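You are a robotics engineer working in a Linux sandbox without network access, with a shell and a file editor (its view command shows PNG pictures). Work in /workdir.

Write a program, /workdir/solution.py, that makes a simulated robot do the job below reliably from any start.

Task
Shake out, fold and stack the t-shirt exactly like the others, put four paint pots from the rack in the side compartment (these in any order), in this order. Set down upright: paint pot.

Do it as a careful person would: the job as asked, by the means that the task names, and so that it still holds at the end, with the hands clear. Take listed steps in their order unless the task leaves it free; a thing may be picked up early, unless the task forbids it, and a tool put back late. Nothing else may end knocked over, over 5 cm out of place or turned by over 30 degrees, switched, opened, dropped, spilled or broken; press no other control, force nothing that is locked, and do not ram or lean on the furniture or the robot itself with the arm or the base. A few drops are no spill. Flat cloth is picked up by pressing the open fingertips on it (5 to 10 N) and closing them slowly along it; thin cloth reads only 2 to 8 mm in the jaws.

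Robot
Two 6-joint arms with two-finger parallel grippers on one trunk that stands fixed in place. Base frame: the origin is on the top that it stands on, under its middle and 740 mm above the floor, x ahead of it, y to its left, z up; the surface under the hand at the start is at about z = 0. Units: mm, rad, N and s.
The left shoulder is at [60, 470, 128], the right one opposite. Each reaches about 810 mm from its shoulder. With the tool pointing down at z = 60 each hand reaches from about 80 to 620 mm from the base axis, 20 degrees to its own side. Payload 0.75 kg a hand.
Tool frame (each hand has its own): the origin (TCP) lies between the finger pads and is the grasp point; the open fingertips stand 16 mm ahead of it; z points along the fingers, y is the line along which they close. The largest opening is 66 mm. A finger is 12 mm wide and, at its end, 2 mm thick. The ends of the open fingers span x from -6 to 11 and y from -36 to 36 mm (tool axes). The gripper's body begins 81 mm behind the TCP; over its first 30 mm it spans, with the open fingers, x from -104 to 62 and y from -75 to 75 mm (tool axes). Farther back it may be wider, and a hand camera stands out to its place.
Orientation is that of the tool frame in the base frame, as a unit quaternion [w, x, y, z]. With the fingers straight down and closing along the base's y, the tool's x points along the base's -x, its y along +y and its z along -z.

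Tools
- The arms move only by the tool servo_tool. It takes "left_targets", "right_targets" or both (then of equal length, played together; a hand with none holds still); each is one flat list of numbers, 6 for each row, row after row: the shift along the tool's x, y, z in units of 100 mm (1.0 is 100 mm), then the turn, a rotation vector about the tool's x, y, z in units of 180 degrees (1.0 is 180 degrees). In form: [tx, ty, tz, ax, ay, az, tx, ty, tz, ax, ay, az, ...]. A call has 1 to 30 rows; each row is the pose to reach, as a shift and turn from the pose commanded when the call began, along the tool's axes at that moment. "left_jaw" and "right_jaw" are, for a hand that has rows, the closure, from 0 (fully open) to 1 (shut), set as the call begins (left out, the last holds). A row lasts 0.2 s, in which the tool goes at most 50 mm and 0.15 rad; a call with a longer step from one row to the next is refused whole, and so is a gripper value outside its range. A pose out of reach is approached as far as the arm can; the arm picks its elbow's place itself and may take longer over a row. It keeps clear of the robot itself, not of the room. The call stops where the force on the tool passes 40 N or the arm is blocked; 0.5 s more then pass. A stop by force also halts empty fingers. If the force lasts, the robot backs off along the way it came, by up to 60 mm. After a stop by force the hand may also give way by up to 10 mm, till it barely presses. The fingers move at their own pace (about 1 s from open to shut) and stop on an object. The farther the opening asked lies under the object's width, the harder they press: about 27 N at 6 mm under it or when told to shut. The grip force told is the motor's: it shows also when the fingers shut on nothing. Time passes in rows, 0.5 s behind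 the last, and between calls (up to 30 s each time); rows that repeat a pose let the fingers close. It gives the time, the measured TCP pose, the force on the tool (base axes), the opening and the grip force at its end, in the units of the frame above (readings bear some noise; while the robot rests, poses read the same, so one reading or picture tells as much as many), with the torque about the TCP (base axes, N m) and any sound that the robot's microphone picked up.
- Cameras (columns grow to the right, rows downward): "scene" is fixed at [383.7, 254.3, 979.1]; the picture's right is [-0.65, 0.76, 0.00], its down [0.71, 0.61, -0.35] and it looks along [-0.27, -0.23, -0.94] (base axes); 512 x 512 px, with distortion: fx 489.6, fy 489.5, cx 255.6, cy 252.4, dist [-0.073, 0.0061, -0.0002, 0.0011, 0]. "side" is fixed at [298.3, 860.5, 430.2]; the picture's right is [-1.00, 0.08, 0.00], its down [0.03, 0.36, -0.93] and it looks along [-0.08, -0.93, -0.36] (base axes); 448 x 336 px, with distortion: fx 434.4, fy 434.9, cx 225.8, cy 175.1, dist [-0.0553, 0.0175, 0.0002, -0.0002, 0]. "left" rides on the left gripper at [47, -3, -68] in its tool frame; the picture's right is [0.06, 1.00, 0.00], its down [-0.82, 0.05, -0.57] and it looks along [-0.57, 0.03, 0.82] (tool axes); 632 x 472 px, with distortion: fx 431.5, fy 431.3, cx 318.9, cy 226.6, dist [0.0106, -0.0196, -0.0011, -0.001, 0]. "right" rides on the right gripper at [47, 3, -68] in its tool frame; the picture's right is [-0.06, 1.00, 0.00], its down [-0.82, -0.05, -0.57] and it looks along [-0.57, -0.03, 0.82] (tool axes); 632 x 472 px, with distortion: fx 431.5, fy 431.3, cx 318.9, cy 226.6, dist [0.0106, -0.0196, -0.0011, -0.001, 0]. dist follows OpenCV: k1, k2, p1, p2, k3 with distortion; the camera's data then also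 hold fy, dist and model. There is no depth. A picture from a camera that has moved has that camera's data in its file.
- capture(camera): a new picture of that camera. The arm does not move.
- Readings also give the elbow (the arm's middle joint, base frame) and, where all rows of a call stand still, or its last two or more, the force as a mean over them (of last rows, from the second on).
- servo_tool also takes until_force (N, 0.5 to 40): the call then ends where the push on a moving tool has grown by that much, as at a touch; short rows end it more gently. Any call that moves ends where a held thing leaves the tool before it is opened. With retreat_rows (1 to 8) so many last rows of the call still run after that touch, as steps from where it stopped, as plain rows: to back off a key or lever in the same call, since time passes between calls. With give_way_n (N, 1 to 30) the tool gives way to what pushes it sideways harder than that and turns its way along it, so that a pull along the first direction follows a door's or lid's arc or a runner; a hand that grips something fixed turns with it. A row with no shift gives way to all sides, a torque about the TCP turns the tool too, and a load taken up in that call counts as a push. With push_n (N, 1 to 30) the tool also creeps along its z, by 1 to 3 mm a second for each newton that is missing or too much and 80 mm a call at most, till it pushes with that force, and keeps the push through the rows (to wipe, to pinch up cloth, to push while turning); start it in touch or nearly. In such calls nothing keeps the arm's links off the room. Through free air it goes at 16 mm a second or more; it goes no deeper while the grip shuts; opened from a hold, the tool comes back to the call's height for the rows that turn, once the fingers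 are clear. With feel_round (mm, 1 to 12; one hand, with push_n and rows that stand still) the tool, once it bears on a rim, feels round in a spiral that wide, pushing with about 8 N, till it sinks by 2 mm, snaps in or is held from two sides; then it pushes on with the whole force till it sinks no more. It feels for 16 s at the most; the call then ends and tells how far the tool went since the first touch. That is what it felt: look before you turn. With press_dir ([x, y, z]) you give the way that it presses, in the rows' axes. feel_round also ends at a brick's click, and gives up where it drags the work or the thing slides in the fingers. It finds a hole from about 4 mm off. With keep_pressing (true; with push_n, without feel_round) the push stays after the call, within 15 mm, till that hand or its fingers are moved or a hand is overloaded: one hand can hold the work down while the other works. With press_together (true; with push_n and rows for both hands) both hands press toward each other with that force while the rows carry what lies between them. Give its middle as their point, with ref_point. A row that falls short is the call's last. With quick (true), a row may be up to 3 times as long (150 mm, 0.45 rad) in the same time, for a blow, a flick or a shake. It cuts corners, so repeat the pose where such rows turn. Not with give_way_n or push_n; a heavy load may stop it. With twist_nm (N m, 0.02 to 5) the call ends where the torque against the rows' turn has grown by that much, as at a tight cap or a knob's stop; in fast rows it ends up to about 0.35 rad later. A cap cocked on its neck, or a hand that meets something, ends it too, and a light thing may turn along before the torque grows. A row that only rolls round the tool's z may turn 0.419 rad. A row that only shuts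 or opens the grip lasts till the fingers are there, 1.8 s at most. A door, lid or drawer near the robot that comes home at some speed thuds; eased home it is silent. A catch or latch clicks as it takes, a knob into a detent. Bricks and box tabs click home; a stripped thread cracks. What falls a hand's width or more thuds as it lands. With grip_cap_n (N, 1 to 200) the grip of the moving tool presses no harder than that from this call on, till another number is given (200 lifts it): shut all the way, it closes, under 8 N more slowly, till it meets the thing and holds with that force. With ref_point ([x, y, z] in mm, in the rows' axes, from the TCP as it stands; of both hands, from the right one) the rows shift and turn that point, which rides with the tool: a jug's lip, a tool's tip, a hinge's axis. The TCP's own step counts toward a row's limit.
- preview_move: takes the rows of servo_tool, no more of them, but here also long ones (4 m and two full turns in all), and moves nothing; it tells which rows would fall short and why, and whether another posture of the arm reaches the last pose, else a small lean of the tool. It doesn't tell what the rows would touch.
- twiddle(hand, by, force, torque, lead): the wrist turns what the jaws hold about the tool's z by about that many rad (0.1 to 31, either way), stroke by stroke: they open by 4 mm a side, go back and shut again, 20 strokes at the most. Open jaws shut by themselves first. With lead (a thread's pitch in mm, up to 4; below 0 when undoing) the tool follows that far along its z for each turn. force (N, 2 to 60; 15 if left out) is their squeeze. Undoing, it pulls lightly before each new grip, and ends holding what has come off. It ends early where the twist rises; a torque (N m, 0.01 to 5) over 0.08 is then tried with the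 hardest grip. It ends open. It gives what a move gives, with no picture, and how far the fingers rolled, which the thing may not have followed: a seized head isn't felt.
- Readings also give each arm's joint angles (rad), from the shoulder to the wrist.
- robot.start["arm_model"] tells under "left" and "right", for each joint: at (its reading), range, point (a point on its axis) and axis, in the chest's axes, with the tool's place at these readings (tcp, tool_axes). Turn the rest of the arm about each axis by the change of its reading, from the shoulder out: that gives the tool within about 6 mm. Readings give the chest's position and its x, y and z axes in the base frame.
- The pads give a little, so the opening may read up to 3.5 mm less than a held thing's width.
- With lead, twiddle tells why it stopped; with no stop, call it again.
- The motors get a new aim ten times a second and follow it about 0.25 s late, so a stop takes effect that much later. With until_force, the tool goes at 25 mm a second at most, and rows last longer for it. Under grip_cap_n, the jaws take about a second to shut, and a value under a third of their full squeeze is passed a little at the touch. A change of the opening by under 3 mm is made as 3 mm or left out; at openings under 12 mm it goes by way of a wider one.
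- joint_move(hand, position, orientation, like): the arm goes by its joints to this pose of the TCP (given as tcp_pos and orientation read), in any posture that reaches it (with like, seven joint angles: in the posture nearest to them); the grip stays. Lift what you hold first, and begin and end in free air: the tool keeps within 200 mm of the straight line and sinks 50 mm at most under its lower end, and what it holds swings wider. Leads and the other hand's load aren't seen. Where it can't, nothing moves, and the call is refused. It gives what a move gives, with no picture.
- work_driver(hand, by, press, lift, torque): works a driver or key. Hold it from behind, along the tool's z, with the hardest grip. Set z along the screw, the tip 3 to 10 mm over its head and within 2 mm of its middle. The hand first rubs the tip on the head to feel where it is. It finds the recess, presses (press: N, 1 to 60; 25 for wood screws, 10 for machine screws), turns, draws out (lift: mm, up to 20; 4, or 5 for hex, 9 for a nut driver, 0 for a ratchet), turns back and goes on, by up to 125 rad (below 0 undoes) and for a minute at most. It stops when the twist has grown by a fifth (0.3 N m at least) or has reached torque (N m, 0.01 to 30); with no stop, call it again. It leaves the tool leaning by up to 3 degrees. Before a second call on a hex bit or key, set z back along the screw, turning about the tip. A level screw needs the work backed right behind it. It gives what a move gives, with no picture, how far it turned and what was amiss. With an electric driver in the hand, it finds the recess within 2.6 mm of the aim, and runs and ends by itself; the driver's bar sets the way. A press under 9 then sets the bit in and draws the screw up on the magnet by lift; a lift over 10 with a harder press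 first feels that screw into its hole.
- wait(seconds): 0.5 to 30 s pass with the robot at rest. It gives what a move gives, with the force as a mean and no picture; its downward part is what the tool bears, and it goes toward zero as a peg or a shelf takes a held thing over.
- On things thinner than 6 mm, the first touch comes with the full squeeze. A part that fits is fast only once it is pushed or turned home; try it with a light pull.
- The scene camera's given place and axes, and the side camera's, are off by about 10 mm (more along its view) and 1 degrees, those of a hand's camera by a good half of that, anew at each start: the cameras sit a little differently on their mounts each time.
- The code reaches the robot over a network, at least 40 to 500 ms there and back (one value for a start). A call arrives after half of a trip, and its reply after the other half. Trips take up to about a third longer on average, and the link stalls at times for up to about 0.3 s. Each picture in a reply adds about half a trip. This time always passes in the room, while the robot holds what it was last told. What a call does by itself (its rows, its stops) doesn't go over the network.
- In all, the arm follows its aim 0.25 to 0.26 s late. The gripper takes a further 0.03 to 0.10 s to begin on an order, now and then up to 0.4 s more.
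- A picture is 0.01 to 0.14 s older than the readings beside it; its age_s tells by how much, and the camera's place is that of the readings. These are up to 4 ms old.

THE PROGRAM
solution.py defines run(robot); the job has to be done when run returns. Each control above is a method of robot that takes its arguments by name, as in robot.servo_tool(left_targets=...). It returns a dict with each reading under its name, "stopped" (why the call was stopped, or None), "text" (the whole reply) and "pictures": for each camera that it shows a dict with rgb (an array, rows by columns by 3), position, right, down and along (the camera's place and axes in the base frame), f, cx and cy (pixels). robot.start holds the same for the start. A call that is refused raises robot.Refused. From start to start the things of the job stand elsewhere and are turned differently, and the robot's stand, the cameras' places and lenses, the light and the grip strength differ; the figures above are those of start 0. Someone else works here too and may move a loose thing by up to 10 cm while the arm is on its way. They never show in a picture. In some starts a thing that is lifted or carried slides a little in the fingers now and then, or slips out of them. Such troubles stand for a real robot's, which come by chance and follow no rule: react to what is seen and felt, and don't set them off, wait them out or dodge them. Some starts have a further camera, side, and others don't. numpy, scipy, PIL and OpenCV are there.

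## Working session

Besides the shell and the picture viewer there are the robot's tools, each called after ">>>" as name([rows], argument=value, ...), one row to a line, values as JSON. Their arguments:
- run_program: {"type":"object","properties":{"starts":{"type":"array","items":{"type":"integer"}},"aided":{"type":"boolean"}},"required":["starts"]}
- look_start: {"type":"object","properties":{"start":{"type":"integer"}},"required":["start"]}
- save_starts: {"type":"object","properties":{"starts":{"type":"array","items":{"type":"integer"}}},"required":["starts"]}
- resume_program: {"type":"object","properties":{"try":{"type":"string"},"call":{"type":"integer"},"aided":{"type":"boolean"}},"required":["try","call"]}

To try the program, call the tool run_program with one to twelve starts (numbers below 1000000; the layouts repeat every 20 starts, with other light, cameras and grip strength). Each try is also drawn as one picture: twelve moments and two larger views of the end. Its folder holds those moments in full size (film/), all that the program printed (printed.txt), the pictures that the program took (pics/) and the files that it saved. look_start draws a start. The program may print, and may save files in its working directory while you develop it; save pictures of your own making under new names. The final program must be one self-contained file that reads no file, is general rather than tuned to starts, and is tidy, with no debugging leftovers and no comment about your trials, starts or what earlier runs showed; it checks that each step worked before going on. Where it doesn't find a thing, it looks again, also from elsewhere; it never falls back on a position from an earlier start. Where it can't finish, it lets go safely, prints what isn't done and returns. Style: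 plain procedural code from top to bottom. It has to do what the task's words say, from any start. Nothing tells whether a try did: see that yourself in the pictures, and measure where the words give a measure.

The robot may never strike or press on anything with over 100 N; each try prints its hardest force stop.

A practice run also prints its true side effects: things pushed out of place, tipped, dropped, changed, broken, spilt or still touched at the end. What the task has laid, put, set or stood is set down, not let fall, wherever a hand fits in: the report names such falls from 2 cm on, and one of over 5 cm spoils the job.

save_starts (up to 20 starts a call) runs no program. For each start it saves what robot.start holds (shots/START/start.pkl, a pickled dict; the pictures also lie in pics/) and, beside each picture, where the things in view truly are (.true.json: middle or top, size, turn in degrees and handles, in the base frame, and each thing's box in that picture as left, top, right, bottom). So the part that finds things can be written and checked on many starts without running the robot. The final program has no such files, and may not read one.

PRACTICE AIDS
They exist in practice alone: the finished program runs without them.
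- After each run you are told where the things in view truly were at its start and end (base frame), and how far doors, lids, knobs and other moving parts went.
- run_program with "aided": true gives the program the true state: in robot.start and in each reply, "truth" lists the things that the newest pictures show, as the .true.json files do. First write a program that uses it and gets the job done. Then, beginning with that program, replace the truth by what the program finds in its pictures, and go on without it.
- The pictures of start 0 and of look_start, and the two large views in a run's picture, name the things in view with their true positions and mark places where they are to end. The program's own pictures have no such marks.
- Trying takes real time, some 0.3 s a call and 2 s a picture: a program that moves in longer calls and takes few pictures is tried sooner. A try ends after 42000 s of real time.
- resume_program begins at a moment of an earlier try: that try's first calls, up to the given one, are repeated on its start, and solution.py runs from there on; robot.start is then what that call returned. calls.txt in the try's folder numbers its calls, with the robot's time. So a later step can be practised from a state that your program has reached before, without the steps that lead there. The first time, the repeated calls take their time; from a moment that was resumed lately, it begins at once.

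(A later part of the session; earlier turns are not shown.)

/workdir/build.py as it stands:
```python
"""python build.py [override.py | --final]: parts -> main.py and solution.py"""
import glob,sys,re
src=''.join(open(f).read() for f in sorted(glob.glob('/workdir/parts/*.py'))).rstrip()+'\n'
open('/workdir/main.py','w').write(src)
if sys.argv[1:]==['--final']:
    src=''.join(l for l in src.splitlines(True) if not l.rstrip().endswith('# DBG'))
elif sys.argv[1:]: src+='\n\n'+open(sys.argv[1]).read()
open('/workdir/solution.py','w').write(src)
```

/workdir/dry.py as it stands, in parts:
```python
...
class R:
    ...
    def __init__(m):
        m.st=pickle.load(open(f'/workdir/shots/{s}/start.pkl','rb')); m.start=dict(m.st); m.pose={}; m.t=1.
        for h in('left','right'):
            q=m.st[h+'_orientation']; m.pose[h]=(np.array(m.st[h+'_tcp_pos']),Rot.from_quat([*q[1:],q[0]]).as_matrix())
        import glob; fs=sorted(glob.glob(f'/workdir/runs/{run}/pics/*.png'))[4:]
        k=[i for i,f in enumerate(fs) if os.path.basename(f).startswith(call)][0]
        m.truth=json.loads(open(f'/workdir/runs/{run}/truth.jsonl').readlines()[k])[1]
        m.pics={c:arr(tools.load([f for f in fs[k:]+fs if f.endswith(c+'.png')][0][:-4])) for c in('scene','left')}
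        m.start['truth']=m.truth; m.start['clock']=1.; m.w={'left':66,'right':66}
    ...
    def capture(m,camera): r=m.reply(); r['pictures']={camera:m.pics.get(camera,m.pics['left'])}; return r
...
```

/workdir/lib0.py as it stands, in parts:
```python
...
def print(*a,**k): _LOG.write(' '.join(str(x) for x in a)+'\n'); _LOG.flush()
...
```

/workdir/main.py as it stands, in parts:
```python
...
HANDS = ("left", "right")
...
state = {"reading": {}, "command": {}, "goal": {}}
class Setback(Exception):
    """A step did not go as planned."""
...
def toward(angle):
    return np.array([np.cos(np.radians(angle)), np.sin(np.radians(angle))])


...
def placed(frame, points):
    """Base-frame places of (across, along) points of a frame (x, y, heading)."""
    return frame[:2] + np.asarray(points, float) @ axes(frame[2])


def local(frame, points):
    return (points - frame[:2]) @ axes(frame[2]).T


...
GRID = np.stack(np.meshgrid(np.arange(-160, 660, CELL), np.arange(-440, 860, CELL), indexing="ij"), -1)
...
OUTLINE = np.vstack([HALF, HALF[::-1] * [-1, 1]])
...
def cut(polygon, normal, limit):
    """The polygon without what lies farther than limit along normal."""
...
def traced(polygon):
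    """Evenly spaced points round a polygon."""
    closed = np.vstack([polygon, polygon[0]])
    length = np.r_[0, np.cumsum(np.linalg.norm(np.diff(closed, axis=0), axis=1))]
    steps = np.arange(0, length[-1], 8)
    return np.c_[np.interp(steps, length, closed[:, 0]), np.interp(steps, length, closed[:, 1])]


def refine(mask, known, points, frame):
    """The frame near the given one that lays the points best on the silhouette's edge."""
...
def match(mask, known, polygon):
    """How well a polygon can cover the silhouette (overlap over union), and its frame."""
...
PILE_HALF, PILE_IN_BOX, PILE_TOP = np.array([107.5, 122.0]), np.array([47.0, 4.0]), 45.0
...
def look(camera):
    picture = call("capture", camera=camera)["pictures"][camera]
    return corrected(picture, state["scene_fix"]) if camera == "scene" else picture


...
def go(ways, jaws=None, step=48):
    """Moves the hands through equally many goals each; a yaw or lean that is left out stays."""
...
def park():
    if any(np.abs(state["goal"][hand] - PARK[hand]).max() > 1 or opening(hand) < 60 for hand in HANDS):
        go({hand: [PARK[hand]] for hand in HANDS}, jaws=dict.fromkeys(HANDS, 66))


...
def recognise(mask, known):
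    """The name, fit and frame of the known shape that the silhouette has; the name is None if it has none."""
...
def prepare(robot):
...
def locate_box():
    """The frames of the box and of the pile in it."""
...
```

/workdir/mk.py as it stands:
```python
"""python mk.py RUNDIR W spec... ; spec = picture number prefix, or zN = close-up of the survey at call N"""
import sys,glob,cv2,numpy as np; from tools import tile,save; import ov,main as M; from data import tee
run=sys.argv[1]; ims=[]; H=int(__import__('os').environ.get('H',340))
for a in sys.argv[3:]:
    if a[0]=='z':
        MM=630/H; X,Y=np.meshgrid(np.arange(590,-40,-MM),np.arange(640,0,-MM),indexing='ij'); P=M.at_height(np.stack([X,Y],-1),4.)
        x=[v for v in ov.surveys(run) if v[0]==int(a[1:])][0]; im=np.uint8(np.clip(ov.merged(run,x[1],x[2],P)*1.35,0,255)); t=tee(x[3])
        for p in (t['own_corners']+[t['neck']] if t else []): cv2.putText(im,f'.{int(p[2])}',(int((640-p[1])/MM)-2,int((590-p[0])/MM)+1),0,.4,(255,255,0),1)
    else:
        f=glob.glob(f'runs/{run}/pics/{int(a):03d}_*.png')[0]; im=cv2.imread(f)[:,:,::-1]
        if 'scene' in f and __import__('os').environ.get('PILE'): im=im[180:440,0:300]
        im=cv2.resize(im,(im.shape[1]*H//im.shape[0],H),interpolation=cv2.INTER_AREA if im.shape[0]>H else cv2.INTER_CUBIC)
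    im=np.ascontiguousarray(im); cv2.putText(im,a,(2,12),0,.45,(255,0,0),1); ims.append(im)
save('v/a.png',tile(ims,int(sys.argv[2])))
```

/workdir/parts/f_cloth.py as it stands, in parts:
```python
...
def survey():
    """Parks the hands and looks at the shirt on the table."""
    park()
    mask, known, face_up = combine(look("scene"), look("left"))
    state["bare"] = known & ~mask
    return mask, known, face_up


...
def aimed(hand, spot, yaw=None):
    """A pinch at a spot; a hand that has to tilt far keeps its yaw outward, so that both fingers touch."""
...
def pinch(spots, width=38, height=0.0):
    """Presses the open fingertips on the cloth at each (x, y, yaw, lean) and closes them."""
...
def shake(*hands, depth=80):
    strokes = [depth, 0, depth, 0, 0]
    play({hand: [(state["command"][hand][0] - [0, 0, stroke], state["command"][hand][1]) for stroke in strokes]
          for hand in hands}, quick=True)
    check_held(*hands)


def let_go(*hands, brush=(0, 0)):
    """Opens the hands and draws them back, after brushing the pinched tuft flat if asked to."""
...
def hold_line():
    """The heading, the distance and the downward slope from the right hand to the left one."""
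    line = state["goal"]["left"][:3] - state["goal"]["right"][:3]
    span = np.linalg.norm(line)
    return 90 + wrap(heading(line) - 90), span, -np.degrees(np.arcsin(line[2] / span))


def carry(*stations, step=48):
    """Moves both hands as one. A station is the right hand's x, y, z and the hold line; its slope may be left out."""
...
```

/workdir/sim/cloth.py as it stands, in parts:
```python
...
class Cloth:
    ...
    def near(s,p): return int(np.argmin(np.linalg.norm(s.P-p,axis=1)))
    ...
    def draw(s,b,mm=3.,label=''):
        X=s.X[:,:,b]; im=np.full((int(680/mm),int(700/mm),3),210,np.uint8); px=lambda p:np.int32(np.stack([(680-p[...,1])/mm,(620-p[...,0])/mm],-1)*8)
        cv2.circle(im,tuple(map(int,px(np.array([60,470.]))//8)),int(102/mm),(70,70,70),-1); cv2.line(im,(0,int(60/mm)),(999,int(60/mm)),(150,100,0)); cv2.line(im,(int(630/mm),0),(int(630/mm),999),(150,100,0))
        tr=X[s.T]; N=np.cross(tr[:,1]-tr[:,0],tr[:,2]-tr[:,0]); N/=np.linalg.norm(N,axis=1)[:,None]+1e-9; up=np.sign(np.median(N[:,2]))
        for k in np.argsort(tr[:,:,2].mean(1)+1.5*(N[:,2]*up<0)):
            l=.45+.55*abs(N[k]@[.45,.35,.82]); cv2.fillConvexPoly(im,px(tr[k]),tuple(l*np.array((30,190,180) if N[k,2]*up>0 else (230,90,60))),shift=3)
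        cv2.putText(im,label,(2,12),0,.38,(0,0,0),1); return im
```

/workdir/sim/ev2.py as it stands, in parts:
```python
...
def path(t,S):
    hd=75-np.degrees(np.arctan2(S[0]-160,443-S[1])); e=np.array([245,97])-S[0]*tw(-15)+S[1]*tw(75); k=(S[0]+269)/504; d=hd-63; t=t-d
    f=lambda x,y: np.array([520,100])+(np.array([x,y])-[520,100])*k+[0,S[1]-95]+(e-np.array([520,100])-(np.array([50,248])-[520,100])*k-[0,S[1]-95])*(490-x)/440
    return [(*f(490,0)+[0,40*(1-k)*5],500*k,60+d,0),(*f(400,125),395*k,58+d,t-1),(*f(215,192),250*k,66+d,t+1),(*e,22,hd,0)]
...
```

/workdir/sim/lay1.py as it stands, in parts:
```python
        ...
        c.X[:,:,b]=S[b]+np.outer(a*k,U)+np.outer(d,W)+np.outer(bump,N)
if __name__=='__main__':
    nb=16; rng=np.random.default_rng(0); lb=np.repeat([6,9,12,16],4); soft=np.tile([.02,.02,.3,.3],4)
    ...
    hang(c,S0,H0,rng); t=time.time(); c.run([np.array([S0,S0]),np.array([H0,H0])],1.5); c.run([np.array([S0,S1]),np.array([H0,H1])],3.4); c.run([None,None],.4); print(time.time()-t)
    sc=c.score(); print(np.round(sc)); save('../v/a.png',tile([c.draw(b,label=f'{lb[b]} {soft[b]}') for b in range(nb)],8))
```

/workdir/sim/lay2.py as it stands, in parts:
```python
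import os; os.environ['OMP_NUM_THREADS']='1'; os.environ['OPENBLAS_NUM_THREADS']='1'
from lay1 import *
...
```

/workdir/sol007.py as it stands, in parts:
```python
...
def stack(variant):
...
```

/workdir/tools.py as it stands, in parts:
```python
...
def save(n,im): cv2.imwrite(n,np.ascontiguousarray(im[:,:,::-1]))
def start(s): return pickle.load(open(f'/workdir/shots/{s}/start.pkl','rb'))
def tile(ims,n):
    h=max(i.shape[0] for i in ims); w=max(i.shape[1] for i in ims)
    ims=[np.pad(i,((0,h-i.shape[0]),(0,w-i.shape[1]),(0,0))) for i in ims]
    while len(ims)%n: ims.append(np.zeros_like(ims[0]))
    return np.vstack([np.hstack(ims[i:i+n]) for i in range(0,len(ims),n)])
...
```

```bash
cd /workdir; cut -c1-170 runs/016_start6/log.txt | grep -v "cap left" ; ls runs/016_start6/pics | grep png | tr '\n' ' '; cat > all.py <<'E'
"""python all.py RUNDIR W H [skip]: every picture of a run"""
import sys,glob,os,cv2,numpy as np; from tools import tile,save
run,W,H=sys.argv[1],int(sys.argv[2]),int(sys.argv[3]); fs=sorted(glob.glob(f'runs/{run}/pics/*.png'))[int(sys.argv[4]) if len(sys.argv)>4 else 0:]; ims=[]
for f in fs:
    im=cv2.imread(f)[:,:,::-1]
    if 'scene' in f: im=im[180:420,0:320]
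    im=np.ascontiguousarray(cv2.resize(im,(H*4//3,H),interpolation=cv2.INTER_AREA if im.shape[0]>H else cv2.INTER_CUBIC)); cv2.putText(im,os.path.basename(f)[:-4],(2,12),0,.45,(255,0,0),1); ims.append(im)
save('v/a.png',tile(ims,W))
E
python all.py 016_start6 4 350 2
```

```text
#1[253s] joint t=194.8  | l [402 660 342] e=[2 0 2] F=[-10  -5 -10] w=65.9 | r [ 281 -429  276] e=[0 0 0] F=[2 1 0] w=65.9
#2[0s] joint t=195.8  | l [402 660 342] e=[2 0 2] F=[ -9  -5 -10] w=65.9 | r [ 281 -430  276] e=[ 1  0 -4] F=[2 1 0] w=65.9
#3 cap scene TRUE [[328, 538, 17], [362, 515, 23], [288, 125, 14], [132, 185, 6]] [197, 92, 2] 0.52 34.0
BOX [ 360.7 -152.6   -0.9] pile [ 365.9 -199.7    1.8] wall 18.38
#4[4s] servo t=202.1  | l [285  85  54] e=[2 1 8] F=[1 0 3] w=49.9 | r [114 133  56] e=[-4 -3 12] F=[ 0 -8  1] w=49.9
#5[2s] servo t=203.3  | l [283  85  22] e=[2 3 8] F=[ 0 -1  3] w=49.9 | r [116 136  26] e=[-6 -4 20] F=[ -2 -22   9] w=50.6
   press ('right', [-1.7, -0.5, 3.8], 8.4) ('left', [-0.1, 1.6, -2.0], 0.0)
#6[6s] servo t=204.3  | l [283  85  16] e=[2 3 8] F=[0 0 3] w=49.9 | r [116 136  27] e=[-6 -4 20] F=[ -1 -21   9] w=50.6
   press ('right', [-1.7, -0.5, 3.9], 7.7) ('left', [-0.5, 1.4, -7.3], -0.3)
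#7[6s] servo t=205.2  | l [283  84  15] e=[ 2  2 12] F=[ 1  0 10] w=50.2 | r [116 136  27] e=[-6 -4 20] F=[ -1 -20   8] w=50.6
   press ('right', [-1.7, -0.5, 3.9], 6.8) ('left', [-0.4, 0.8, -8.6], 6.3)
#8[20s] servo t=207.6  | l [284  84  15] e=[ 3  2 12] F=[ 5 -4 11] w=3.8 | r [117 136  21] e=[-5 -4 14] F=[  0 -18   3] w=2.9
#9[69s] servo t=211.6  | l [278  55 551] e=[-1 -6  1] F=[ 4 -6 12] w=3.8 | r [133 135 541] e=[18 14 -9] F=[ 3 -1 -2] w=2.9
#10[40s] servo t=216.9  | l [ 327 -117  561] e=[ 4 -5 11] F=[-2  3  0] w=3.8 | r [ 325 -285  550] e=[5 2 0] F=[4 3 9] w=2.6
#11[21s] servo t=220.2  | l [ 498 -118  283] e=[-1 -3  3] F=[-14  14  -5] w=3.8 | r [ 494 -288  290] e=[-1  2 10] F=[1 1 5] w=2.6
#12 cap scene TRUE [[277, -235, 51], [352, -52, 30], [493, -69, 169], [475, -322, 162]] [531, -181, 281] 0.26 294.0
#13[28s] servo t=223.7  | l [ 282 -107   91] e=[ 3  4 11] F=[ 2 -5  2] w=3.8 | r [ 276 -287   85] e=[ 0 -1  5] F=[2 0 4] w=2.6
#15 cap right TRUE [[277, -235, 48], [352, -53, 27], [299, -56, 23], [321, -306, 52]] [301, -174, 77] 0.28 103.0
#16[17s] servo t=226.1  | l [ 281 -107   86] e=[1 4 6] F=[  4 -10   3] w=41.6 | r [ 276 -287   84] e=[-1 -1  4] F=[0 0 3] w=41.6
#18 cap right TRUE [[277, -235, 49], [352, -53, 27], [299, -56, 23], [321, -306, 52]] [311, -170, 73] 0.28 97.0
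#19[16s] servo t=228.5  | l [ 238 -100  214] e=[-1 -2 -8] F=[ 0 -1 -4] w=41.9 | r [ 234 -299  217] e=[-2 -2 -6] F=[ 1  1 -4] w=41.6
#20[8s] servo t=232.7  | l [400 659 342] e=[ 0 -1  2] F=[-10  -6  -9] w=65.9 | r [ 278 -429  278] e=[-2  1 -2] F=[-6  0 -4] w=65.6
#21 cap scene TRUE [[277, -235, 48], [352, -53, 27], [301, -57, 23], [321, -306, 52]] [264, -161, 54] 0.31 92.0
#22[1s] servo t=235.0  | l [400 659 344] e=[ 0 -1  4] F=[-9 -5 -8] w=65.9 | r [ 349 -192  330] e=[-1 -2  0] F=[-8 -8 -9] w=65.6
#23 cap right TRUE [[277, -235, 48], [352, -53, 27], [301, -57, 23], [321, -306, 52]] [264, -161, 54] 0.31 92.0
#24[1s] servo t=237.2  | l [401 659 344] e=[ 1 -1  4] F=[-7 -4 -7] w=65.9 | r [ 150 -199  229] e=[ 0  1 -1] F=[0 8 3] w=65.6
#25 cap right TRUE [[277, -235, 48], [352, -53, 27], [301, -57, 23], [321, -306, 52]] [264, -161, 54] 0.31 92.0
131_left.png 134_scene.png 145_scene.png 147_left.png 148_right.png 150_left.png 151_right.png 155_scene.png 157_right.png 159_right.png 
```

View /workdir/v/a.png

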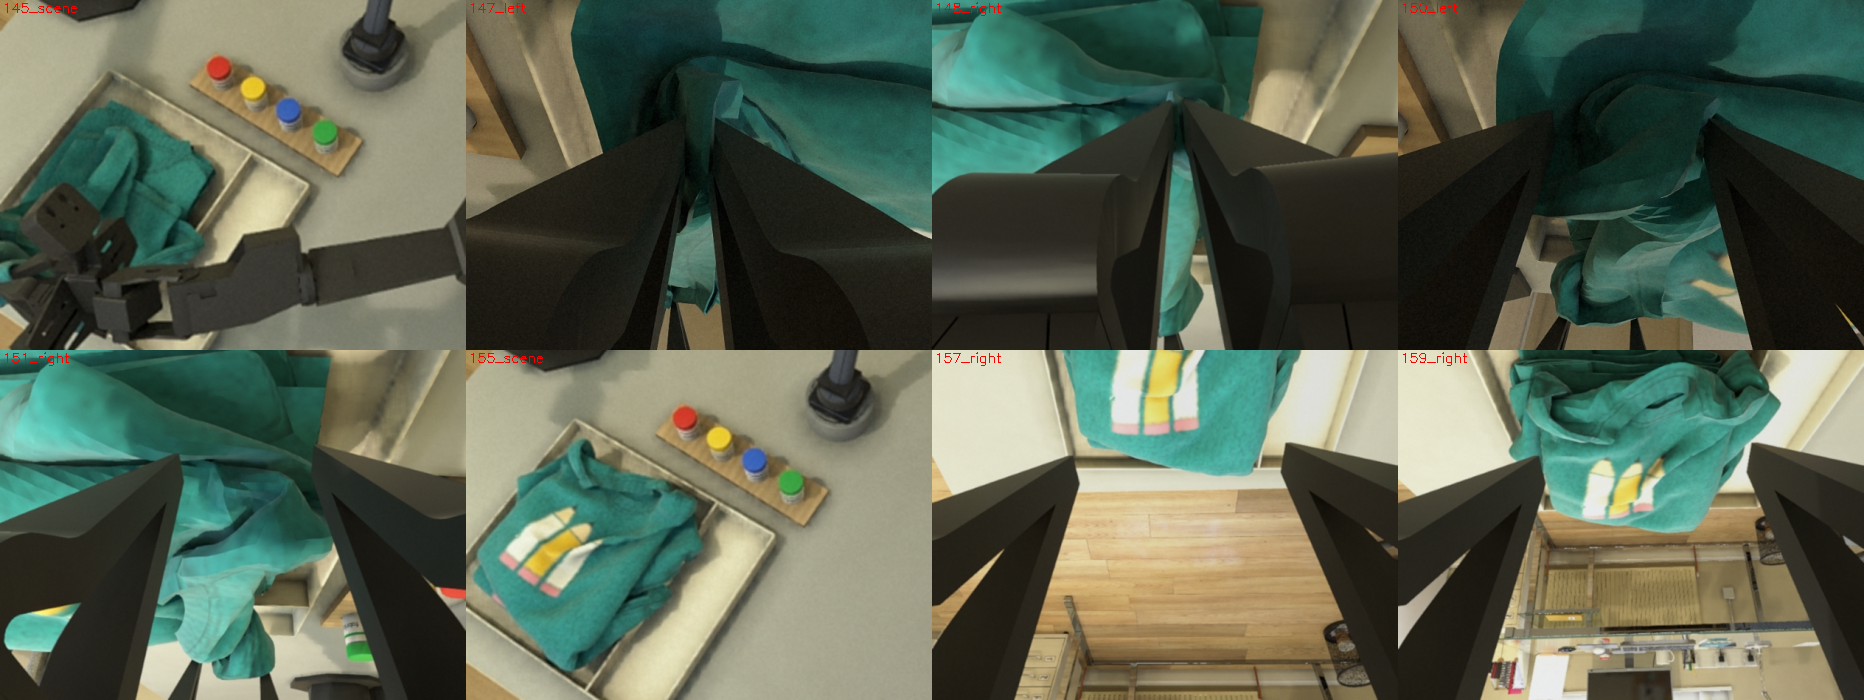

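```bash
cd /workdir
cat sim/lay1.py | head -40; cat > sim/p1.py <<'E'
import os; os.environ['OMP_NUM_THREADS']='1'; os.environ['OPENBLAS_NUM_THREADS']='1'
from lay1 import *
from multiprocessing import Pool
def evaluate(job):
    cases,seed,T=job; nb=len(cases); rng=np.random.default_rng(seed)
    c=Cloth(nb,seed=seed%7,lb=rng.uniform(7,14,nb),c=16000.,soft=.02,mu=rng.uniform(.4,.9,nb),drag=rng.uniform(.7,2.5,nb))
    c.pins=[np.array([c.near(np.array(o.get('S',[107,22]))+rng.normal(0,3,2)) for _,o in cases]),np.array([c.near(np.array(o.get("H",[107,440]))+rng.normal(0,3,2)) for _,o in cases])]
    paths=[]
    for b,(sts,o) in enumerate(cases):
        S,H=c.P[c.pins[0][b]],c.P[c.pins[1][b]]; span=np.linalg.norm(S-H)+o.get('span',5)+rng.normal(0,4); sts=np.array(sts,float)
        if sts.shape[1]==2: sts=np.c_[sts,sts]
        p=np.stack([np.c_[0*sts[:,0]+90,sts[:,:2]],np.c_[0*sts[:,0]+90+span,sts[:,2:]]],1); p[:-1,:,1:]+=rng.normal(0,4,(2,2))
        d=np.r_[0,np.cumsum(np.linalg.norm(np.diff(p,axis=0),axis=2).max(1))]; u=np.minimum(1,np.arange(61)/60*T*o.get('v',150)/d[-1])
        q=np.array([[np.interp(u*d[-1],d,p[:,h,k]) for k in range(3)] for h in range(2)]).transpose(2,0,1); q=np.concatenate([q,q[-1:],q[-1:]]); q[1:-1]=(q[:-2]+2*q[1:-1]+q[2:])/4
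        paths.append(q); e=(H-S)/np.linalg.norm(H-S); t=(c.P-S)@e; dd=(c.P-S)@[-e[1],e[0]]; A,B=q[0]
        X=A+np.outer(t/np.linalg.norm(H-S),B-A); X[:,2]-=np.maximum(abs(dd)-4,0); X[:,1]+=9*np.tanh(dd/9)+rng.normal(0,.3,c.n); c.X[:,:,b]=X
    p=np.float32(paths).transpose(2,1,0,3)
    c.run([p[0,:1].repeat(2,0),p[1,:1].repeat(2,0)],1.0); c.run(list(p),T*1.03); c.run([None,None],.3)
    out=[]
    for b in range(nb):
        X=c.X[:,:,b]; r=[]
        for x in (130,230,370,490):
            y=X[abs(X[:,0]-x)<20,1]; r+=[y.min(),y.max()]
        w=(abs(c.P[:,0])<90); Y=X[w,:2]; P=c.P[w]; U,_,Vt=np.linalg.svd((P-P.mean(0)).T@(Y-Y.mean(0))); d=np.linalg.norm((P-P.mean(0))@U@Vt+Y.mean(0)-Y,axis=1)
        out.append(r+[X[c.near([0,0]),1],d.max(),X[:,0].min(),X[:,0].max()])
    return np.array(out),[c.draw(b,mm=2.5)[20:250,130:280] for b in range(nb)]
def many(cases,reps,T=4.,seed=0):
    al=[c for c in cases for _ in range(reps)]; jobs=[(al[i:i+16],seed+i,T) for i in range(0,len(al),16)]
    with Pool(2) as p: r=p.map(evaluate,jobs)
    return np.vstack([a for a,_ in r]).reshape(len(cases),reps,-1),[i for _,b in r for i in b]
if __name__=='__main__':
    cases=[];names=[]
    for y0,y1,z1 in ((130,290,225),(130,310,225),(150,300,225),(170,310,235),(130,290,205),(150,310,245)):
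        cases.append(([(y0,400),(y1,z1),(90,24)],{})); names.append(f'{y0} {y1} {z1}')
    sc,ims=many(cases,8)
    for n,s in zip(names,sc): print(n,np.int32(np.median(s,0)),np.int32(s.std(0)),np.int32(np.sort(s[:,9])))
    save('../v/a.png',tile([i for k,i in enumerate(ims) if k%8<4],12))
E
cd sim && time python p1.py
```

```text
import sys,time; sys.path.insert(0,'..')
from cloth import *; from tools import tile,save
tw=lambda a:np.array([np.cos(np.radians(a)),np.sin(np.radians(a))])
def hang(c,S,H,rng):
    """cloth in the vertical plane through the hands; S,H (nb,3)"""
    for b in range(c.nb):
        ps,ph=c.P[c.pins[0][b]],c.P[c.pins[1][b]]; u=(ph-ps)/np.linalg.norm(ph-ps); w=np.array([-u[1],u[0]])
        U=H[b]-S[b]; k=np.linalg.norm(U)/np.linalg.norm(ph-ps); U=U/np.linalg.norm(U); N=np.cross(U,[0,0,1.]); N/=np.linalg.norm(N); W=np.cross(U,N)
        a,d=(c.P-ps)@u,(c.P-ps)@w; bump=sum(rng.normal(0,5)*np.sin(a/rng.uniform(30,90)+d/rng.uniform(150,600)*rng.choice([-1,1])+rng.uniform(0,6)) for _ in range(3))*np.clip(d/200,0,1)
        c.X[:,:,b]=S[b]+np.outer(a*k,U)+np.outer(d,W)+np.outer(bump,N)
if __name__=='__main__':
    nb=16; rng=np.random.default_rng(0); lb=np.repeat([6,9,12,16],4); soft=np.tile([.02,.02,.3,.3],4)
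    c=Cloth(nb,lb=lb,soft=soft); print(c.n); c.pins=[np.full(nb,c.near([256,88])),np.full(nb,c.near([160,441]))]; print(c.P[c.pins[0][0]],c.P[c.pins[1][0]])
    span=np.linalg.norm(c.P[c.pins[0][0]]-c.P[c.pins[1][0]])-5
    end=np.array([30,240.]); st=end+530*tw(-32.5); rep=lambda p:np.tile(np.float32(p),(nb,1))
    S0,H0=rep([*st,510]),rep([*(st+span*tw(57.5)),510]); S1,H1=rep([*end,26]),rep([*(end+span*tw(57.5)),26])
    hang(c,S0,H0,rng); t=time.time(); c.run([np.array([S0,S0]),np.array([H0,H0])],1.5); c.run([np.array([S0,S1]),np.array([H0,H1])],3.4); c.run([None,None],.4); print(time.time()-t)
    sc=c.score(); print(np.round(sc)); save('../v/a.png',tile([c.draw(b,label=f'{lb[b]} {soft[b]}') for b in range(nb)],8))
130 290 225 [ 88 282  91 283  90 287  90 289 186   8  59 531] [4 3 4 3 3 2 1 1 7 1 6 6] [ 5  5  7  8  8  8 10 11]
130 310 225 [ 93 289  97 290  96 294  89 300 192   8  59 529] [ 2  5  4  3  3  2  1  4  6 13  4  6] [ 4  6  7  7  9  9 10 49]
150 300 225 [ 92 291  95 291  95 293  89 298 192   8  57 526] [2 3 2 3 2 2 2 2 6 6 4 8] [ 6  7  7  7  8  8  8 27]
170 310 235 [ 91 307  92 305  92 307  88 306 184   6  57 520] [ 3  3  5  2  5  2  2  5  7  1  8 10] [4 4 6 6 6 7 8 8]
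130 290 205 [ 88 282  91 282  90 283  86 284 176   7  55 521] [ 1  4  2  4  2  5  2  6  2 11  7  7] [ 5  6  6  7  8  9 14 41]
150 310 245 [ 90 300  94 301  94 304  88 306 177   7  56 521] [ 1  2  2  3  2  2  1  2  4  1 10 11] [6 6 7 7 7 9 9 9]
real	0m20.212s
user	0m24.831s
sys	0m6.109s
```

View /workdir/v/a.png

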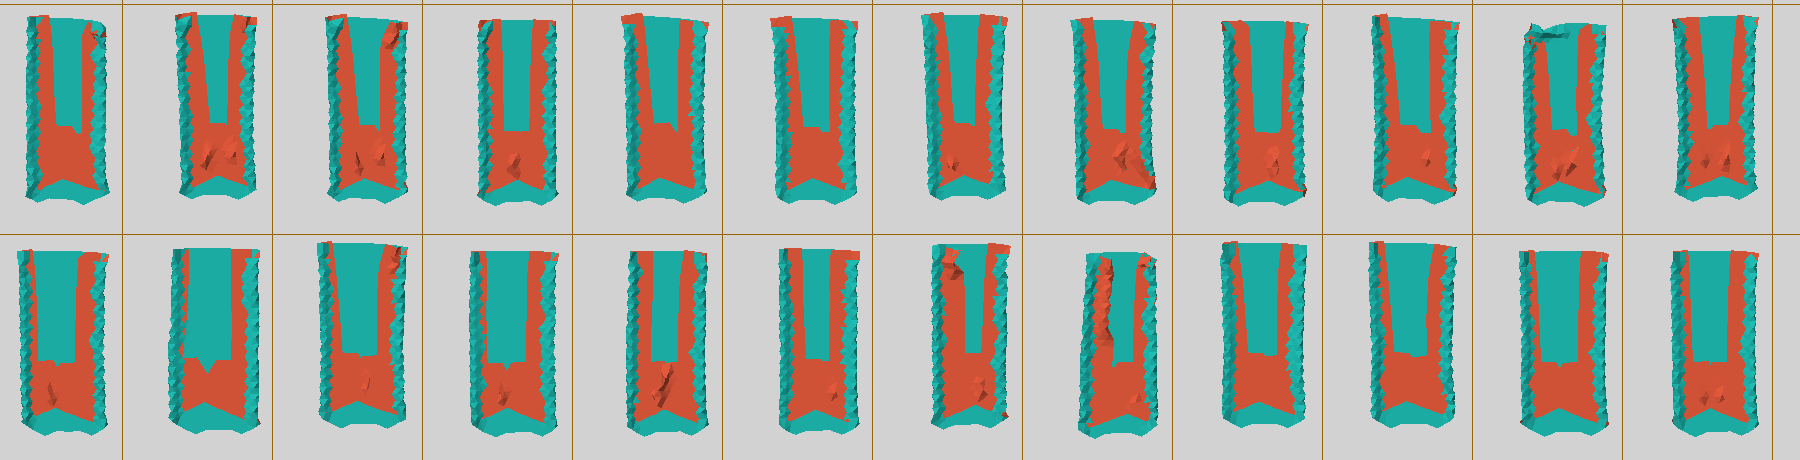

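```bash
cd /workdir && cp parts/h_fold.py old_h_fold.py && cat > parts/h_fold.py <<'E'
# ---------------------------------------------------------------- folding and stacking

FOLD_LINE = 113
STRIP_HEADING = 7


def extent(mask, frame, axis, places):
    """The silhouette's two edges along one axis of a frame, near these places on the other axis."""
    points = local(frame, GRID[mask])
    bands = [points[np.abs(points[:, 1 - axis] - place) < 5, axis] for place in places]
    if not all(len(band) for band in bands):
        raise Setback("the shirt is not where it was laid")
    return np.array([[band.min(), band.max()] for band in bands])


def fold_sides(mask, frame):
    """Lifts the face-up shirt by one fold line and lays it down as a strip, with both sides turned under."""
    top, bottom = extent(mask, frame, 1, [FOLD_LINE])[0]
    shoulder, hem = placed(frame, [[FOLD_LINE, top + 18], [FOLD_LINE, bottom - 16]])
    pinch({"right": aimed("right", shoulder, frame[2]), "left": aimed("left", hem, frame[2])})
    angle, span, _ = hold_line()
    log('  P hold', round(top), round(bottom), round(span))  # DBG
    end = np.array([92, max(state["wall"], 40) + 22])

    def station(aside, z):
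        return (*(end + aside * toward(STRIP_HEADING + 90)), z, STRIP_HEADING, span + 5)

    carry((*shoulder, 150, angle, span), (230, 120, 440, 50, span + 5), station(80, 450))
    shake(*HANDS, depth=50)
    peek()  # DBG
    carry(station(80, 400), station(218, 235), step=30)
    peek()  # DBG
    carry(station(0, 28), step=30)
    peek()  # DBG
    let_go(*HANDS)


def measure_strip():
    mask, known, face_up = survey()
    strip = cut(cut(OUTLINE, np.array([1.0, 0]), PILE_HALF[0]), np.array([-1.0, 0]), PILE_HALF[0])
    fit, frame = match(mask, known, strip)
    log('  strip', round(fit, 3), frame, face_up, extent(mask, frame, 0, [40, 130, 220, 310, 420]).ravel(), extent(mask, frame, 1, [-80, -55, 0, 55, 80]).ravel())  # DBG
    return mask, frame


def stack_shirt(mask, frame, pile):
    """Lifts the strip by its middle, which folds it in half, and lays it on the pile."""
    middle = 222
    low, high = extent(mask, frame, 0, [middle])[0]
    right, left = placed(frame, [[high - 20, middle], [low + 20, middle]])
    pinch({"right": (*right, frame[2] + 90, 20), "left": (*left, frame[2] - 90, 20)}, height=2)
    angle, span, _ = hold_line()
    span += 4

    def station(forward, z):
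        return (*placed(pile, [span / 2, forward - PILE_HALF[1]]), z, pile[2] + 90, span)

    carry((*right, 345, angle, span), step=30)
    peek()  # DBG
    carry(station(20, 345), step=30)
    peek()  # DBG
    carry(station(20, 305), station(130, 195), step=30)
    peek()  # DBG
    carry(station(240, 88), step=30)
    peek()  # DBG
    let_go(*HANDS)


def peek():  # DBG
    if state.get('pics'):  # DBG
        look('scene')  # DBG
        try: state['robot'].capture(camera='side'); dbg.N[0] += 1  # DBG
        except state['robot'].Refused: pass  # DBG


E
sed -i '/state.get(.pics.)\]  # DBG/d' parts/f_cloth.py
cat > o_a.py <<'E'
def inspect():
    park(); peek(); go({'right': [(300, -190, 330, 0)]}); look('right')
    go({'right': [(150, -200, 230, 0, 25)]}); look('right')
def run(robot):
    prepare(robot); box, pile = locate_box(); state['pics'] = True
    mask, known, face_up = survey(); name, fit, frame = recognise(mask, known); log('ROUND', name, fit, frame)
    fold_sides(mask, frame); mask, frame = measure_strip()
    if robot.start['clock'] == 0: stack_shirt(mask, np.array([60., 170, 7]), pile)
E
python build.py o_a.py; python dry.py 011_start6 056 0
```

```text
robot time 61.000000000000014
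BOX [ 359.6 -153.2   -1.4] pile [ 366.5 -200.2    1.4] wall 17.79
   fits {'flat': 0.96, 'by the sleeves': 0.73, 'by sleeve +1': 0.64, 'by sleeve -1': 0.64}
ROUND flat 0.96 [211.2  64.2  73. ]
   changed 0.0
  P hold 9 460 418
  strip 0.54 [127.9  94.3  68. ] True [-134.4  245.2 -174.4  342.2 -109.4  247.1 -103.1  238.2 -110.6  228.2] [ 20.3 444.8  11.1 447.5 -11.4 454.4 -12.3 460.9  -8.1 462.5]
   changed 0.0
```

>>> resume_program(try="011_start6", call=44, aided=true)

```text
start 6: the program ran to its end; ended at 135 s after 25 calls; force stops 0; side effects: none; picture: runs/017_start6/film.png
truly, at the start (base frame, mm): teal t-shirt middle [318.0, 334.0, 30.0], its own corners (two of the hem, then the upper outer ends) [[272.0, 268.0, 2.0], [341.0, 314.0, 5.0], [394.0, 293.0, 1.0], [216.0, 312.0, 1.0]], the middle of its top edge [374.0, 418.0, 9.0], 17% lying open; paint pot middle [138.0, -172.0, 30.0], turned 87.0 degrees; side compartment top [362.0, -26.0, 4.0], turned 89.0 degrees; paint pot middle [148.0, 8.0, 30.0], turned 87.0 degrees; paint pot middle [145.0, -52.0, 30.0], turned 87.0 degrees; paint pot middle [141.0, -112.0, 30.0], turned 87.0 degrees; gift box middle [360.0, -152.0, 15.0], turned 89.0 degrees; folded t-shirt middle [362.0, -199.0, 35.0], turned 89.0 degrees; folded t-shirt middle [357.0, -199.0, 14.0], turned 88.0 degrees; rack middle [143.0, -82.0, 5.0], turned 87.0 degrees
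truly, at the end (base frame, mm): teal t-shirt middle [240.0, 200.0, 7.0], its own corners (two of the hem, then the upper outer ends) [[508.0, 150.0, 2.0], [475.0, 281.0, 2.0], [109.0, 197.0, 1.0], [127.0, 199.0, 7.0]], the middle of its top edge [24.0, 171.0, 2.0], 61% lying open; paint pot middle [138.0, -172.0, 30.0], turned 87.0 degrees; side compartment top [362.0, -26.0, 4.0], turned 89.0 degrees; paint pot middle [148.0, 8.0, 30.0], turned 87.0 degrees; paint pot middle [145.0, -52.0, 30.0], turned 87.0 degrees; paint pot middle [141.0, -112.0, 30.0], turned 87.0 degrees; folded t-shirt middle [362.0, -199.0, 35.0], turned 89.0 degrees; folded t-shirt middle [357.0, -199.0, 14.0], turned 88.0 degrees; gift box middle [360.0, -152.0, 15.0], turned 89.0 degrees
```

```bash
cd /workdir; cut -c1-170 runs/017_start6/log.txt | grep -v "cap left" | tail -n +6; sed -i 's/im=im\[180:420,0:320\]/im=im[180:420,0:320] if os.environ.get("PILE") else im[170:512,30:486]/' all.py; python all.py 017_start6 4 350 5; python - <<'E'
import cv2,numpy as np,os
a=cv2.imread('v/a.png'); os.system('H=350 python mk.py 017_start6 1 z24'); b=cv2.imread('v/a.png'); a[-350:,-b.shape[1]:]=b; cv2.imwrite('v/a.png',a)
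E
```

```text
   fits {'flat': 0.96, 'by the sleeves': 0.72, 'by sleeve +1': 0.64, 'by sleeve -1': 0.64}
ROUND flat 0.96 [211.3  64.1  73. ]
#6[54s] servo t=107.8  | l [449 460  47] e=[-1  2  6] F=[1 0 3] w=37.8 | r [324  53  50] e=[-3 -5  8] F=[ -9 -17  -1] w=38.1
#7 cap scene TRUE [[515, 450, 2], [181, 527, 8], [-20, 241, 8], [485, 62, 6]] [199, 55, 2] 0.96 23.0
   changed 0.0
#8[13s] servo t=109.5  | l [451 458  19] e=[-1  2  7] F=[0 1 4] w=37.4 | r [328  61  23] e=[-3 -2 16] F=[ -9 -17   5] w=38.1
   press ('right', [0.0, 2.7, 3.2], 7.2) ('left', [0.6, 0.4, 0.1], 1.7)
#9[13s] servo t=110.5  | l [452 458  18] e=[0 3 9] F=[0 0 9] w=37.4 | r [328  61  23] e=[-3 -2 15] F=[ -8 -15   5] w=38.1
   press ('right', [0.2, 3.0, 3.1], 7.1) ('left', [1.8, 0.5, -0.8], 6.3)
#10[25s] servo t=112.6  | l [452 457  18] e=[1 1 9] F=[0 0 9] w=3.5 | r [328  64  22] e=[-3  1 14] F=[ -8 -15   2] w=2.9
  P hold 9 460 411
#11[55s] servo t=117.3  | l [495 190 460] e=[ 0 -2 10] F=[ 0 -1  4] w=3.5 | r [ 92 150 447] e=[10  9 -3] F=[ 1 -8 -8] w=2.9
#12[22s] servo t=119.1  | l [497 189 452] e=[ 1 -3  2] F=[-11   8 -13] w=3.5 | r [ 93 147 457] e=[10  6  7] F=[  1 -16 -13] w=2.9
#13 cap scene TRUE [[520, 180, 406], [490, 190, 165], [123, 203, 92], [136, 145, 316]] [34, 162, 360] 0.12 464.0
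#15[35s] servo t=122.6  | l [478 327 232] e=[ 0 -2 -3] F=[10 -4  2] w=3.5 | r [ 73 278 240] e=[ 7 -1  6] F=[ 1 -5  1] w=2.9
#16 cap scene TRUE [[488, 322, 174], [465, 300, 2], [108, 199, 1], [101, 277, 93]] [3, 294, 145] 0.22 245.0
#18[33s] servo t=126.3  | l [501 117  34] e=[-4  4  6] F=[-15  12  -2] w=3.5 | r [91 63 28] e=[-1  1  0] F=[ 0 17  0] w=2.9
#19 cap scene TRUE [[511, 151, 2], [475, 281, 2], [109, 197, 1], [127, 198, 7]] [24, 167, 2] 0.61 32.0
#21[19s] servo t=128.7  | l [502 116  34] e=[-3  4  6] F=[-9  6  0] w=42.2 | r [91 60 26] e=[-1 -2 -2] F=[0 9 0] w=41.6
#22[10s] servo t=130.5  | l [504 113 165] e=[-1  0 -8] F=[ 2 -1 -3] w=42.2 | r [ 92  61 166] e=[ 0 -1 -7] F=[ 0  5 -1] w=41.9
#23[2s] servo t=134.2  | l [398 659 341] e=[-2 -1  1] F=[-9 -5 -9] w=65.9 | r [ 278 -428  277] e=[-2  2 -3] F=[-4  0 -6] w=65.9
#24 cap scene TRUE [[508, 150, 2], [475, 281, 2], [109, 197, 1], [127, 199, 7]] [24, 171, 2] 0.61 30.0
  strip 0.89 [480.9 234.8 188.6] True [-124.2  108.9 -119.3  114.4 -115.   119.4 -110.1  125.6 -107.4  133. ] [-13.  461.6 -12.3 473.8 -12.5 460.7  -9.9 471.5 -11.5 460.9
```

View /workdir/v/a.png

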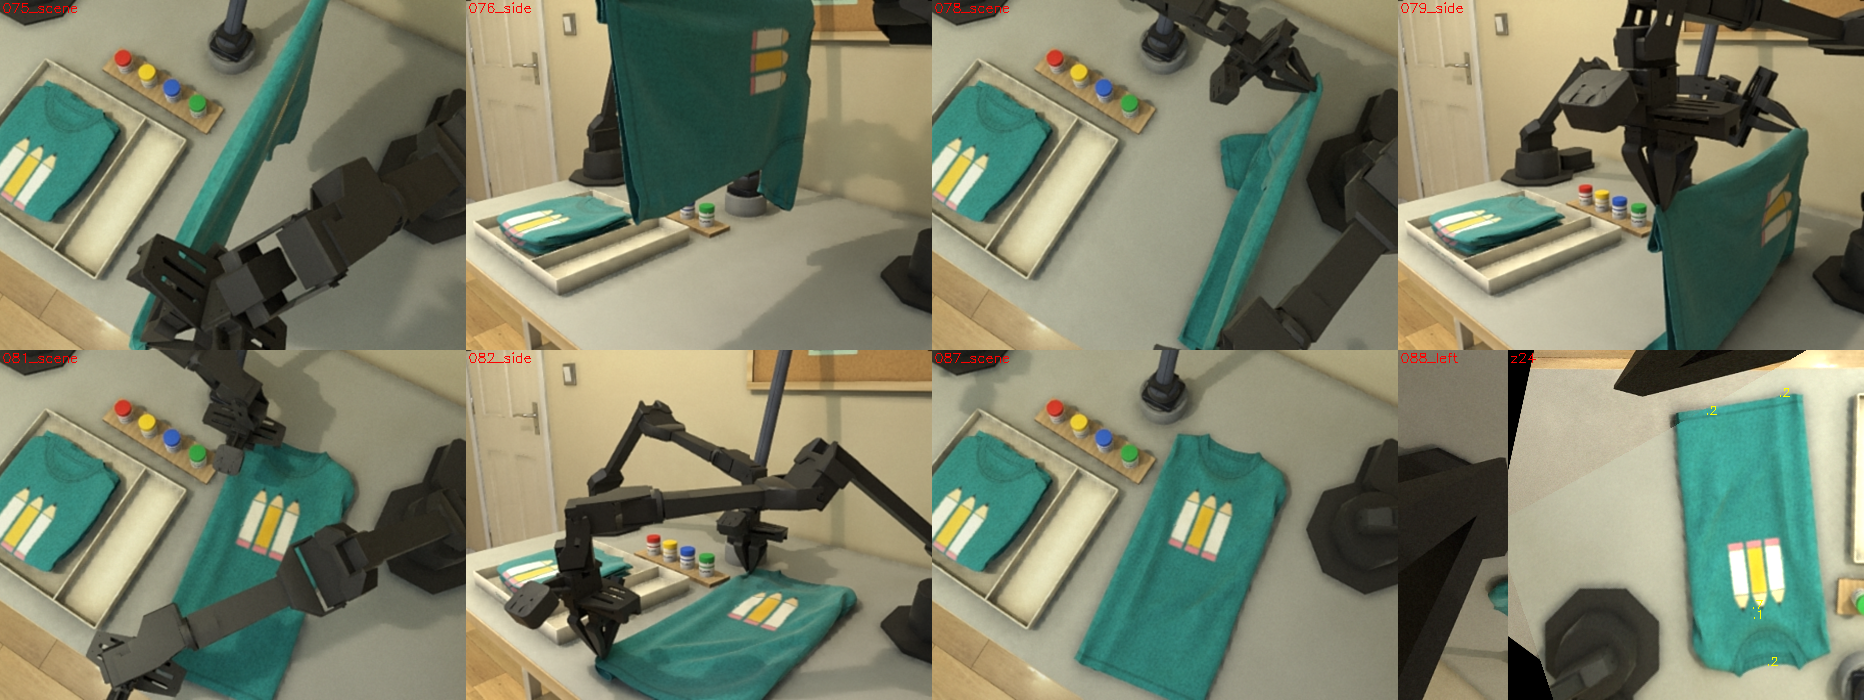

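```bash
cd /workdir
python - <<'E'
p='parts/h_fold.py'; s=open(p).read()
a=s.index('def measure_strip'); b=s.index('    low, high = extent(mask, frame, 0, [middle])')
s=s[:a]+'''def measure_strip():
    mask, known, face_up = survey()
    strip = cut(cut(OUTLINE, np.array([1.0, 0]), PILE_HALF[0]), np.array([-1.0, 0]), PILE_HALF[0])
    frame = np.r_[GRID[mask].mean(0) - 228 * toward(STRIP_HEADING), STRIP_HEADING]
    frame = refine(mask, known, traced(strip), frame)
    log('  strip', frame, face_up, extent(mask, frame, 0, [40, 130, 220, 310, 420]).ravel(), extent(mask, frame, 1, [-80, -55, 0, 55, 80]).ravel())  # DBG
    return mask, frame


def stack_shirt(mask, frame, pile):
    """Lifts the strip by its middle, which folds it in half, and lays it on the pile."""
    middle = extent(mask, frame, 1, [-55, 55]).mean() + 6
'''+s[b:]
s=s.replace('''station(20, 345), step''','''station(10, 345), step''').replace('carry(station(20, 305), station(130, 195), step=30)','carry(station(12, 302), station(125, 193), step=30)').replace('station(240, 88)','station(238, 85)')
s=s.replace('FOLD_LINE = 113','FOLD_LINE = 108').replace('station(218, 235)','station(212, 224)')
open(p,'w').write(s)
E
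cat > o_a.py <<'E'
def inspect():
    park(); peek(); go({'right': [(300, -190, 330, 0)]}); look('right')
    go({'right': [(150, -200, 230, 0, 25)]}); look('right')
def run(robot):
    prepare(robot); box, pile = locate_box(); state['pics'] = True
    stack_shirt(*measure_strip(), pile); inspect()
E
python build.py o_a.py; tail -1 runs/017_start6/calls.txt; cp runs/017_start6/truth.jsonl /tmp/t.jsonl; python - <<'E'
import re
s=open('dry.py').read()
s=s.replace("m.truth=json.loads(open(f'/workdir/runs/{run}/truth.jsonl').readlines()[k])[1]","m.truth=[]")
open('dry.py','w').write(s)
E
python dry.py 017_start6 087 0
```

```text
69 134.9 s capture
robot time 39.00000000000001
BOX [ 360.6 -152.7   -0.9] pile [ 365.9 -199.7    1.9] wall 18.3
  strip [ 27.5 166.1   8.6] True [-133.   107.4 -126.4  109.  -119.9  113.6 -115.   118.4 -109.   124.1] [ -2.3 470.2 -12.9 468.6  -2.1 471.2 -15.2 471.   -2.9 471.7]
   changed 0.0
```

```bash
cd /workdir && python - <<'E'
p='parts/h_fold.py'; s=open(p).read()
a=s.index('def measure_strip'); b=s.index('    low, high = extent(mask, frame, 0, [middle])')
s=s[:a]+'''def measure_strip():
    """The strip's silhouette and its frame, which lies at its middle."""
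    mask, known, face_up = survey()
    frame, places = np.r_[GRID[mask].mean(0), STRIP_HEADING], np.arange(-160, 201, 20)
    slope, offset = np.polyfit(places, extent(mask, frame, 0, places).mean(1), 1)
    frame = np.r_[placed(frame, [offset, 0]), frame[2] - np.degrees(np.arctan(slope))]
    along = local(frame, GRID[mask])[:, 1]
    frame[:2] = placed(frame, [0, (along.min() + along.max()) / 2])
    log('  strip', frame, face_up, 'length', np.ptp(along), extent(mask, frame, 0, [-190, -100, 0, 100, 215]).ravel(), extent(mask, frame, 1, [-80, -55, 0, 55, 80]).ravel())  # DBG
    return mask, frame


def stack_shirt(mask, frame, pile):
    """Lifts the strip by its middle, which folds it in half, and lays it on the pile."""
    middle = 6
'''+s[b:]
open(p,'w').write(s)
E
python build.py o_a.py; python dry.py 017_start6 087 0
```

```text
robot time 39.00000000000001
BOX [ 360.6 -152.7   -0.9] pile [ 365.9 -199.7    1.9] wall 18.3
  strip [255.7 203.6   5.5] True length 493.51 [-121.7  119.7 -118.5  116.9 -116.8  116.4 -117.3  116.1 -114.6  115.2] [-233.5  234.9 -244.   235.  -232.9  239.5 -240.5  242.5 -236.3  246.1]
   changed 0.0
```

>>> resume_program(try="017_start6", call=69, aided=true)

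```text
start 6: the program ran to its end; ended at 180 s after 32 calls; force stops 0; side effects: none; picture: runs/018_start6/film.png
truly, at the start (base frame, mm): teal t-shirt middle [318.0, 334.0, 30.0], its own corners (two of the hem, then the upper outer ends) [[272.0, 268.0, 2.0], [341.0, 314.0, 5.0], [394.0, 293.0, 1.0], [216.0, 312.0, 1.0]], the middle of its top edge [374.0, 418.0, 9.0], 17% lying open; paint pot middle [138.0, -172.0, 30.0], turned 87.0 degrees; side compartment top [362.0, -26.0, 4.0], turned 89.0 degrees; paint pot middle [148.0, 8.0, 30.0], turned 87.0 degrees; paint pot middle [145.0, -52.0, 30.0], turned 87.0 degrees; paint pot middle [141.0, -112.0, 30.0], turned 87.0 degrees; gift box middle [360.0, -152.0, 15.0], turned 89.0 degrees; folded t-shirt middle [362.0, -199.0, 35.0], turned 89.0 degrees; folded t-shirt middle [357.0, -199.0, 14.0], turned 88.0 degrees; rack middle [143.0, -82.0, 5.0], turned 87.0 degrees
truly, at the end (base frame, mm): teal t-shirt middle [363.0, -194.0, 54.0], its own corners (two of the hem, then the upper outer ends) [[321.0, -303.0, 27.0], [314.0, -79.0, 34.0], [301.0, -85.0, 40.0], [282.0, -272.0, 59.0]], the middle of its top edge [235.0, -206.0, 47.0], 38% lying open; paint pot middle [138.0, -172.0, 30.0], turned 87.0 degrees; side compartment top [362.0, -26.0, 4.0], turned 89.0 degrees; paint pot middle [148.0, 8.0, 30.0], turned 87.0 degrees; paint pot middle [145.0, -52.0, 30.0], turned 87.0 degrees; paint pot middle [141.0, -112.0, 30.0], turned 87.0 degrees; rack middle [143.0, -82.0, 5.0], turned 87.0 degrees; folded t-shirt middle [363.0, -199.0, 35.0], turned 89.0 degrees; folded t-shirt middle [357.0, -199.0, 14.0], turned 88.0 degrees; gift box middle [360.0, -152.0,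 15.0], turned 89.0 degrees
```

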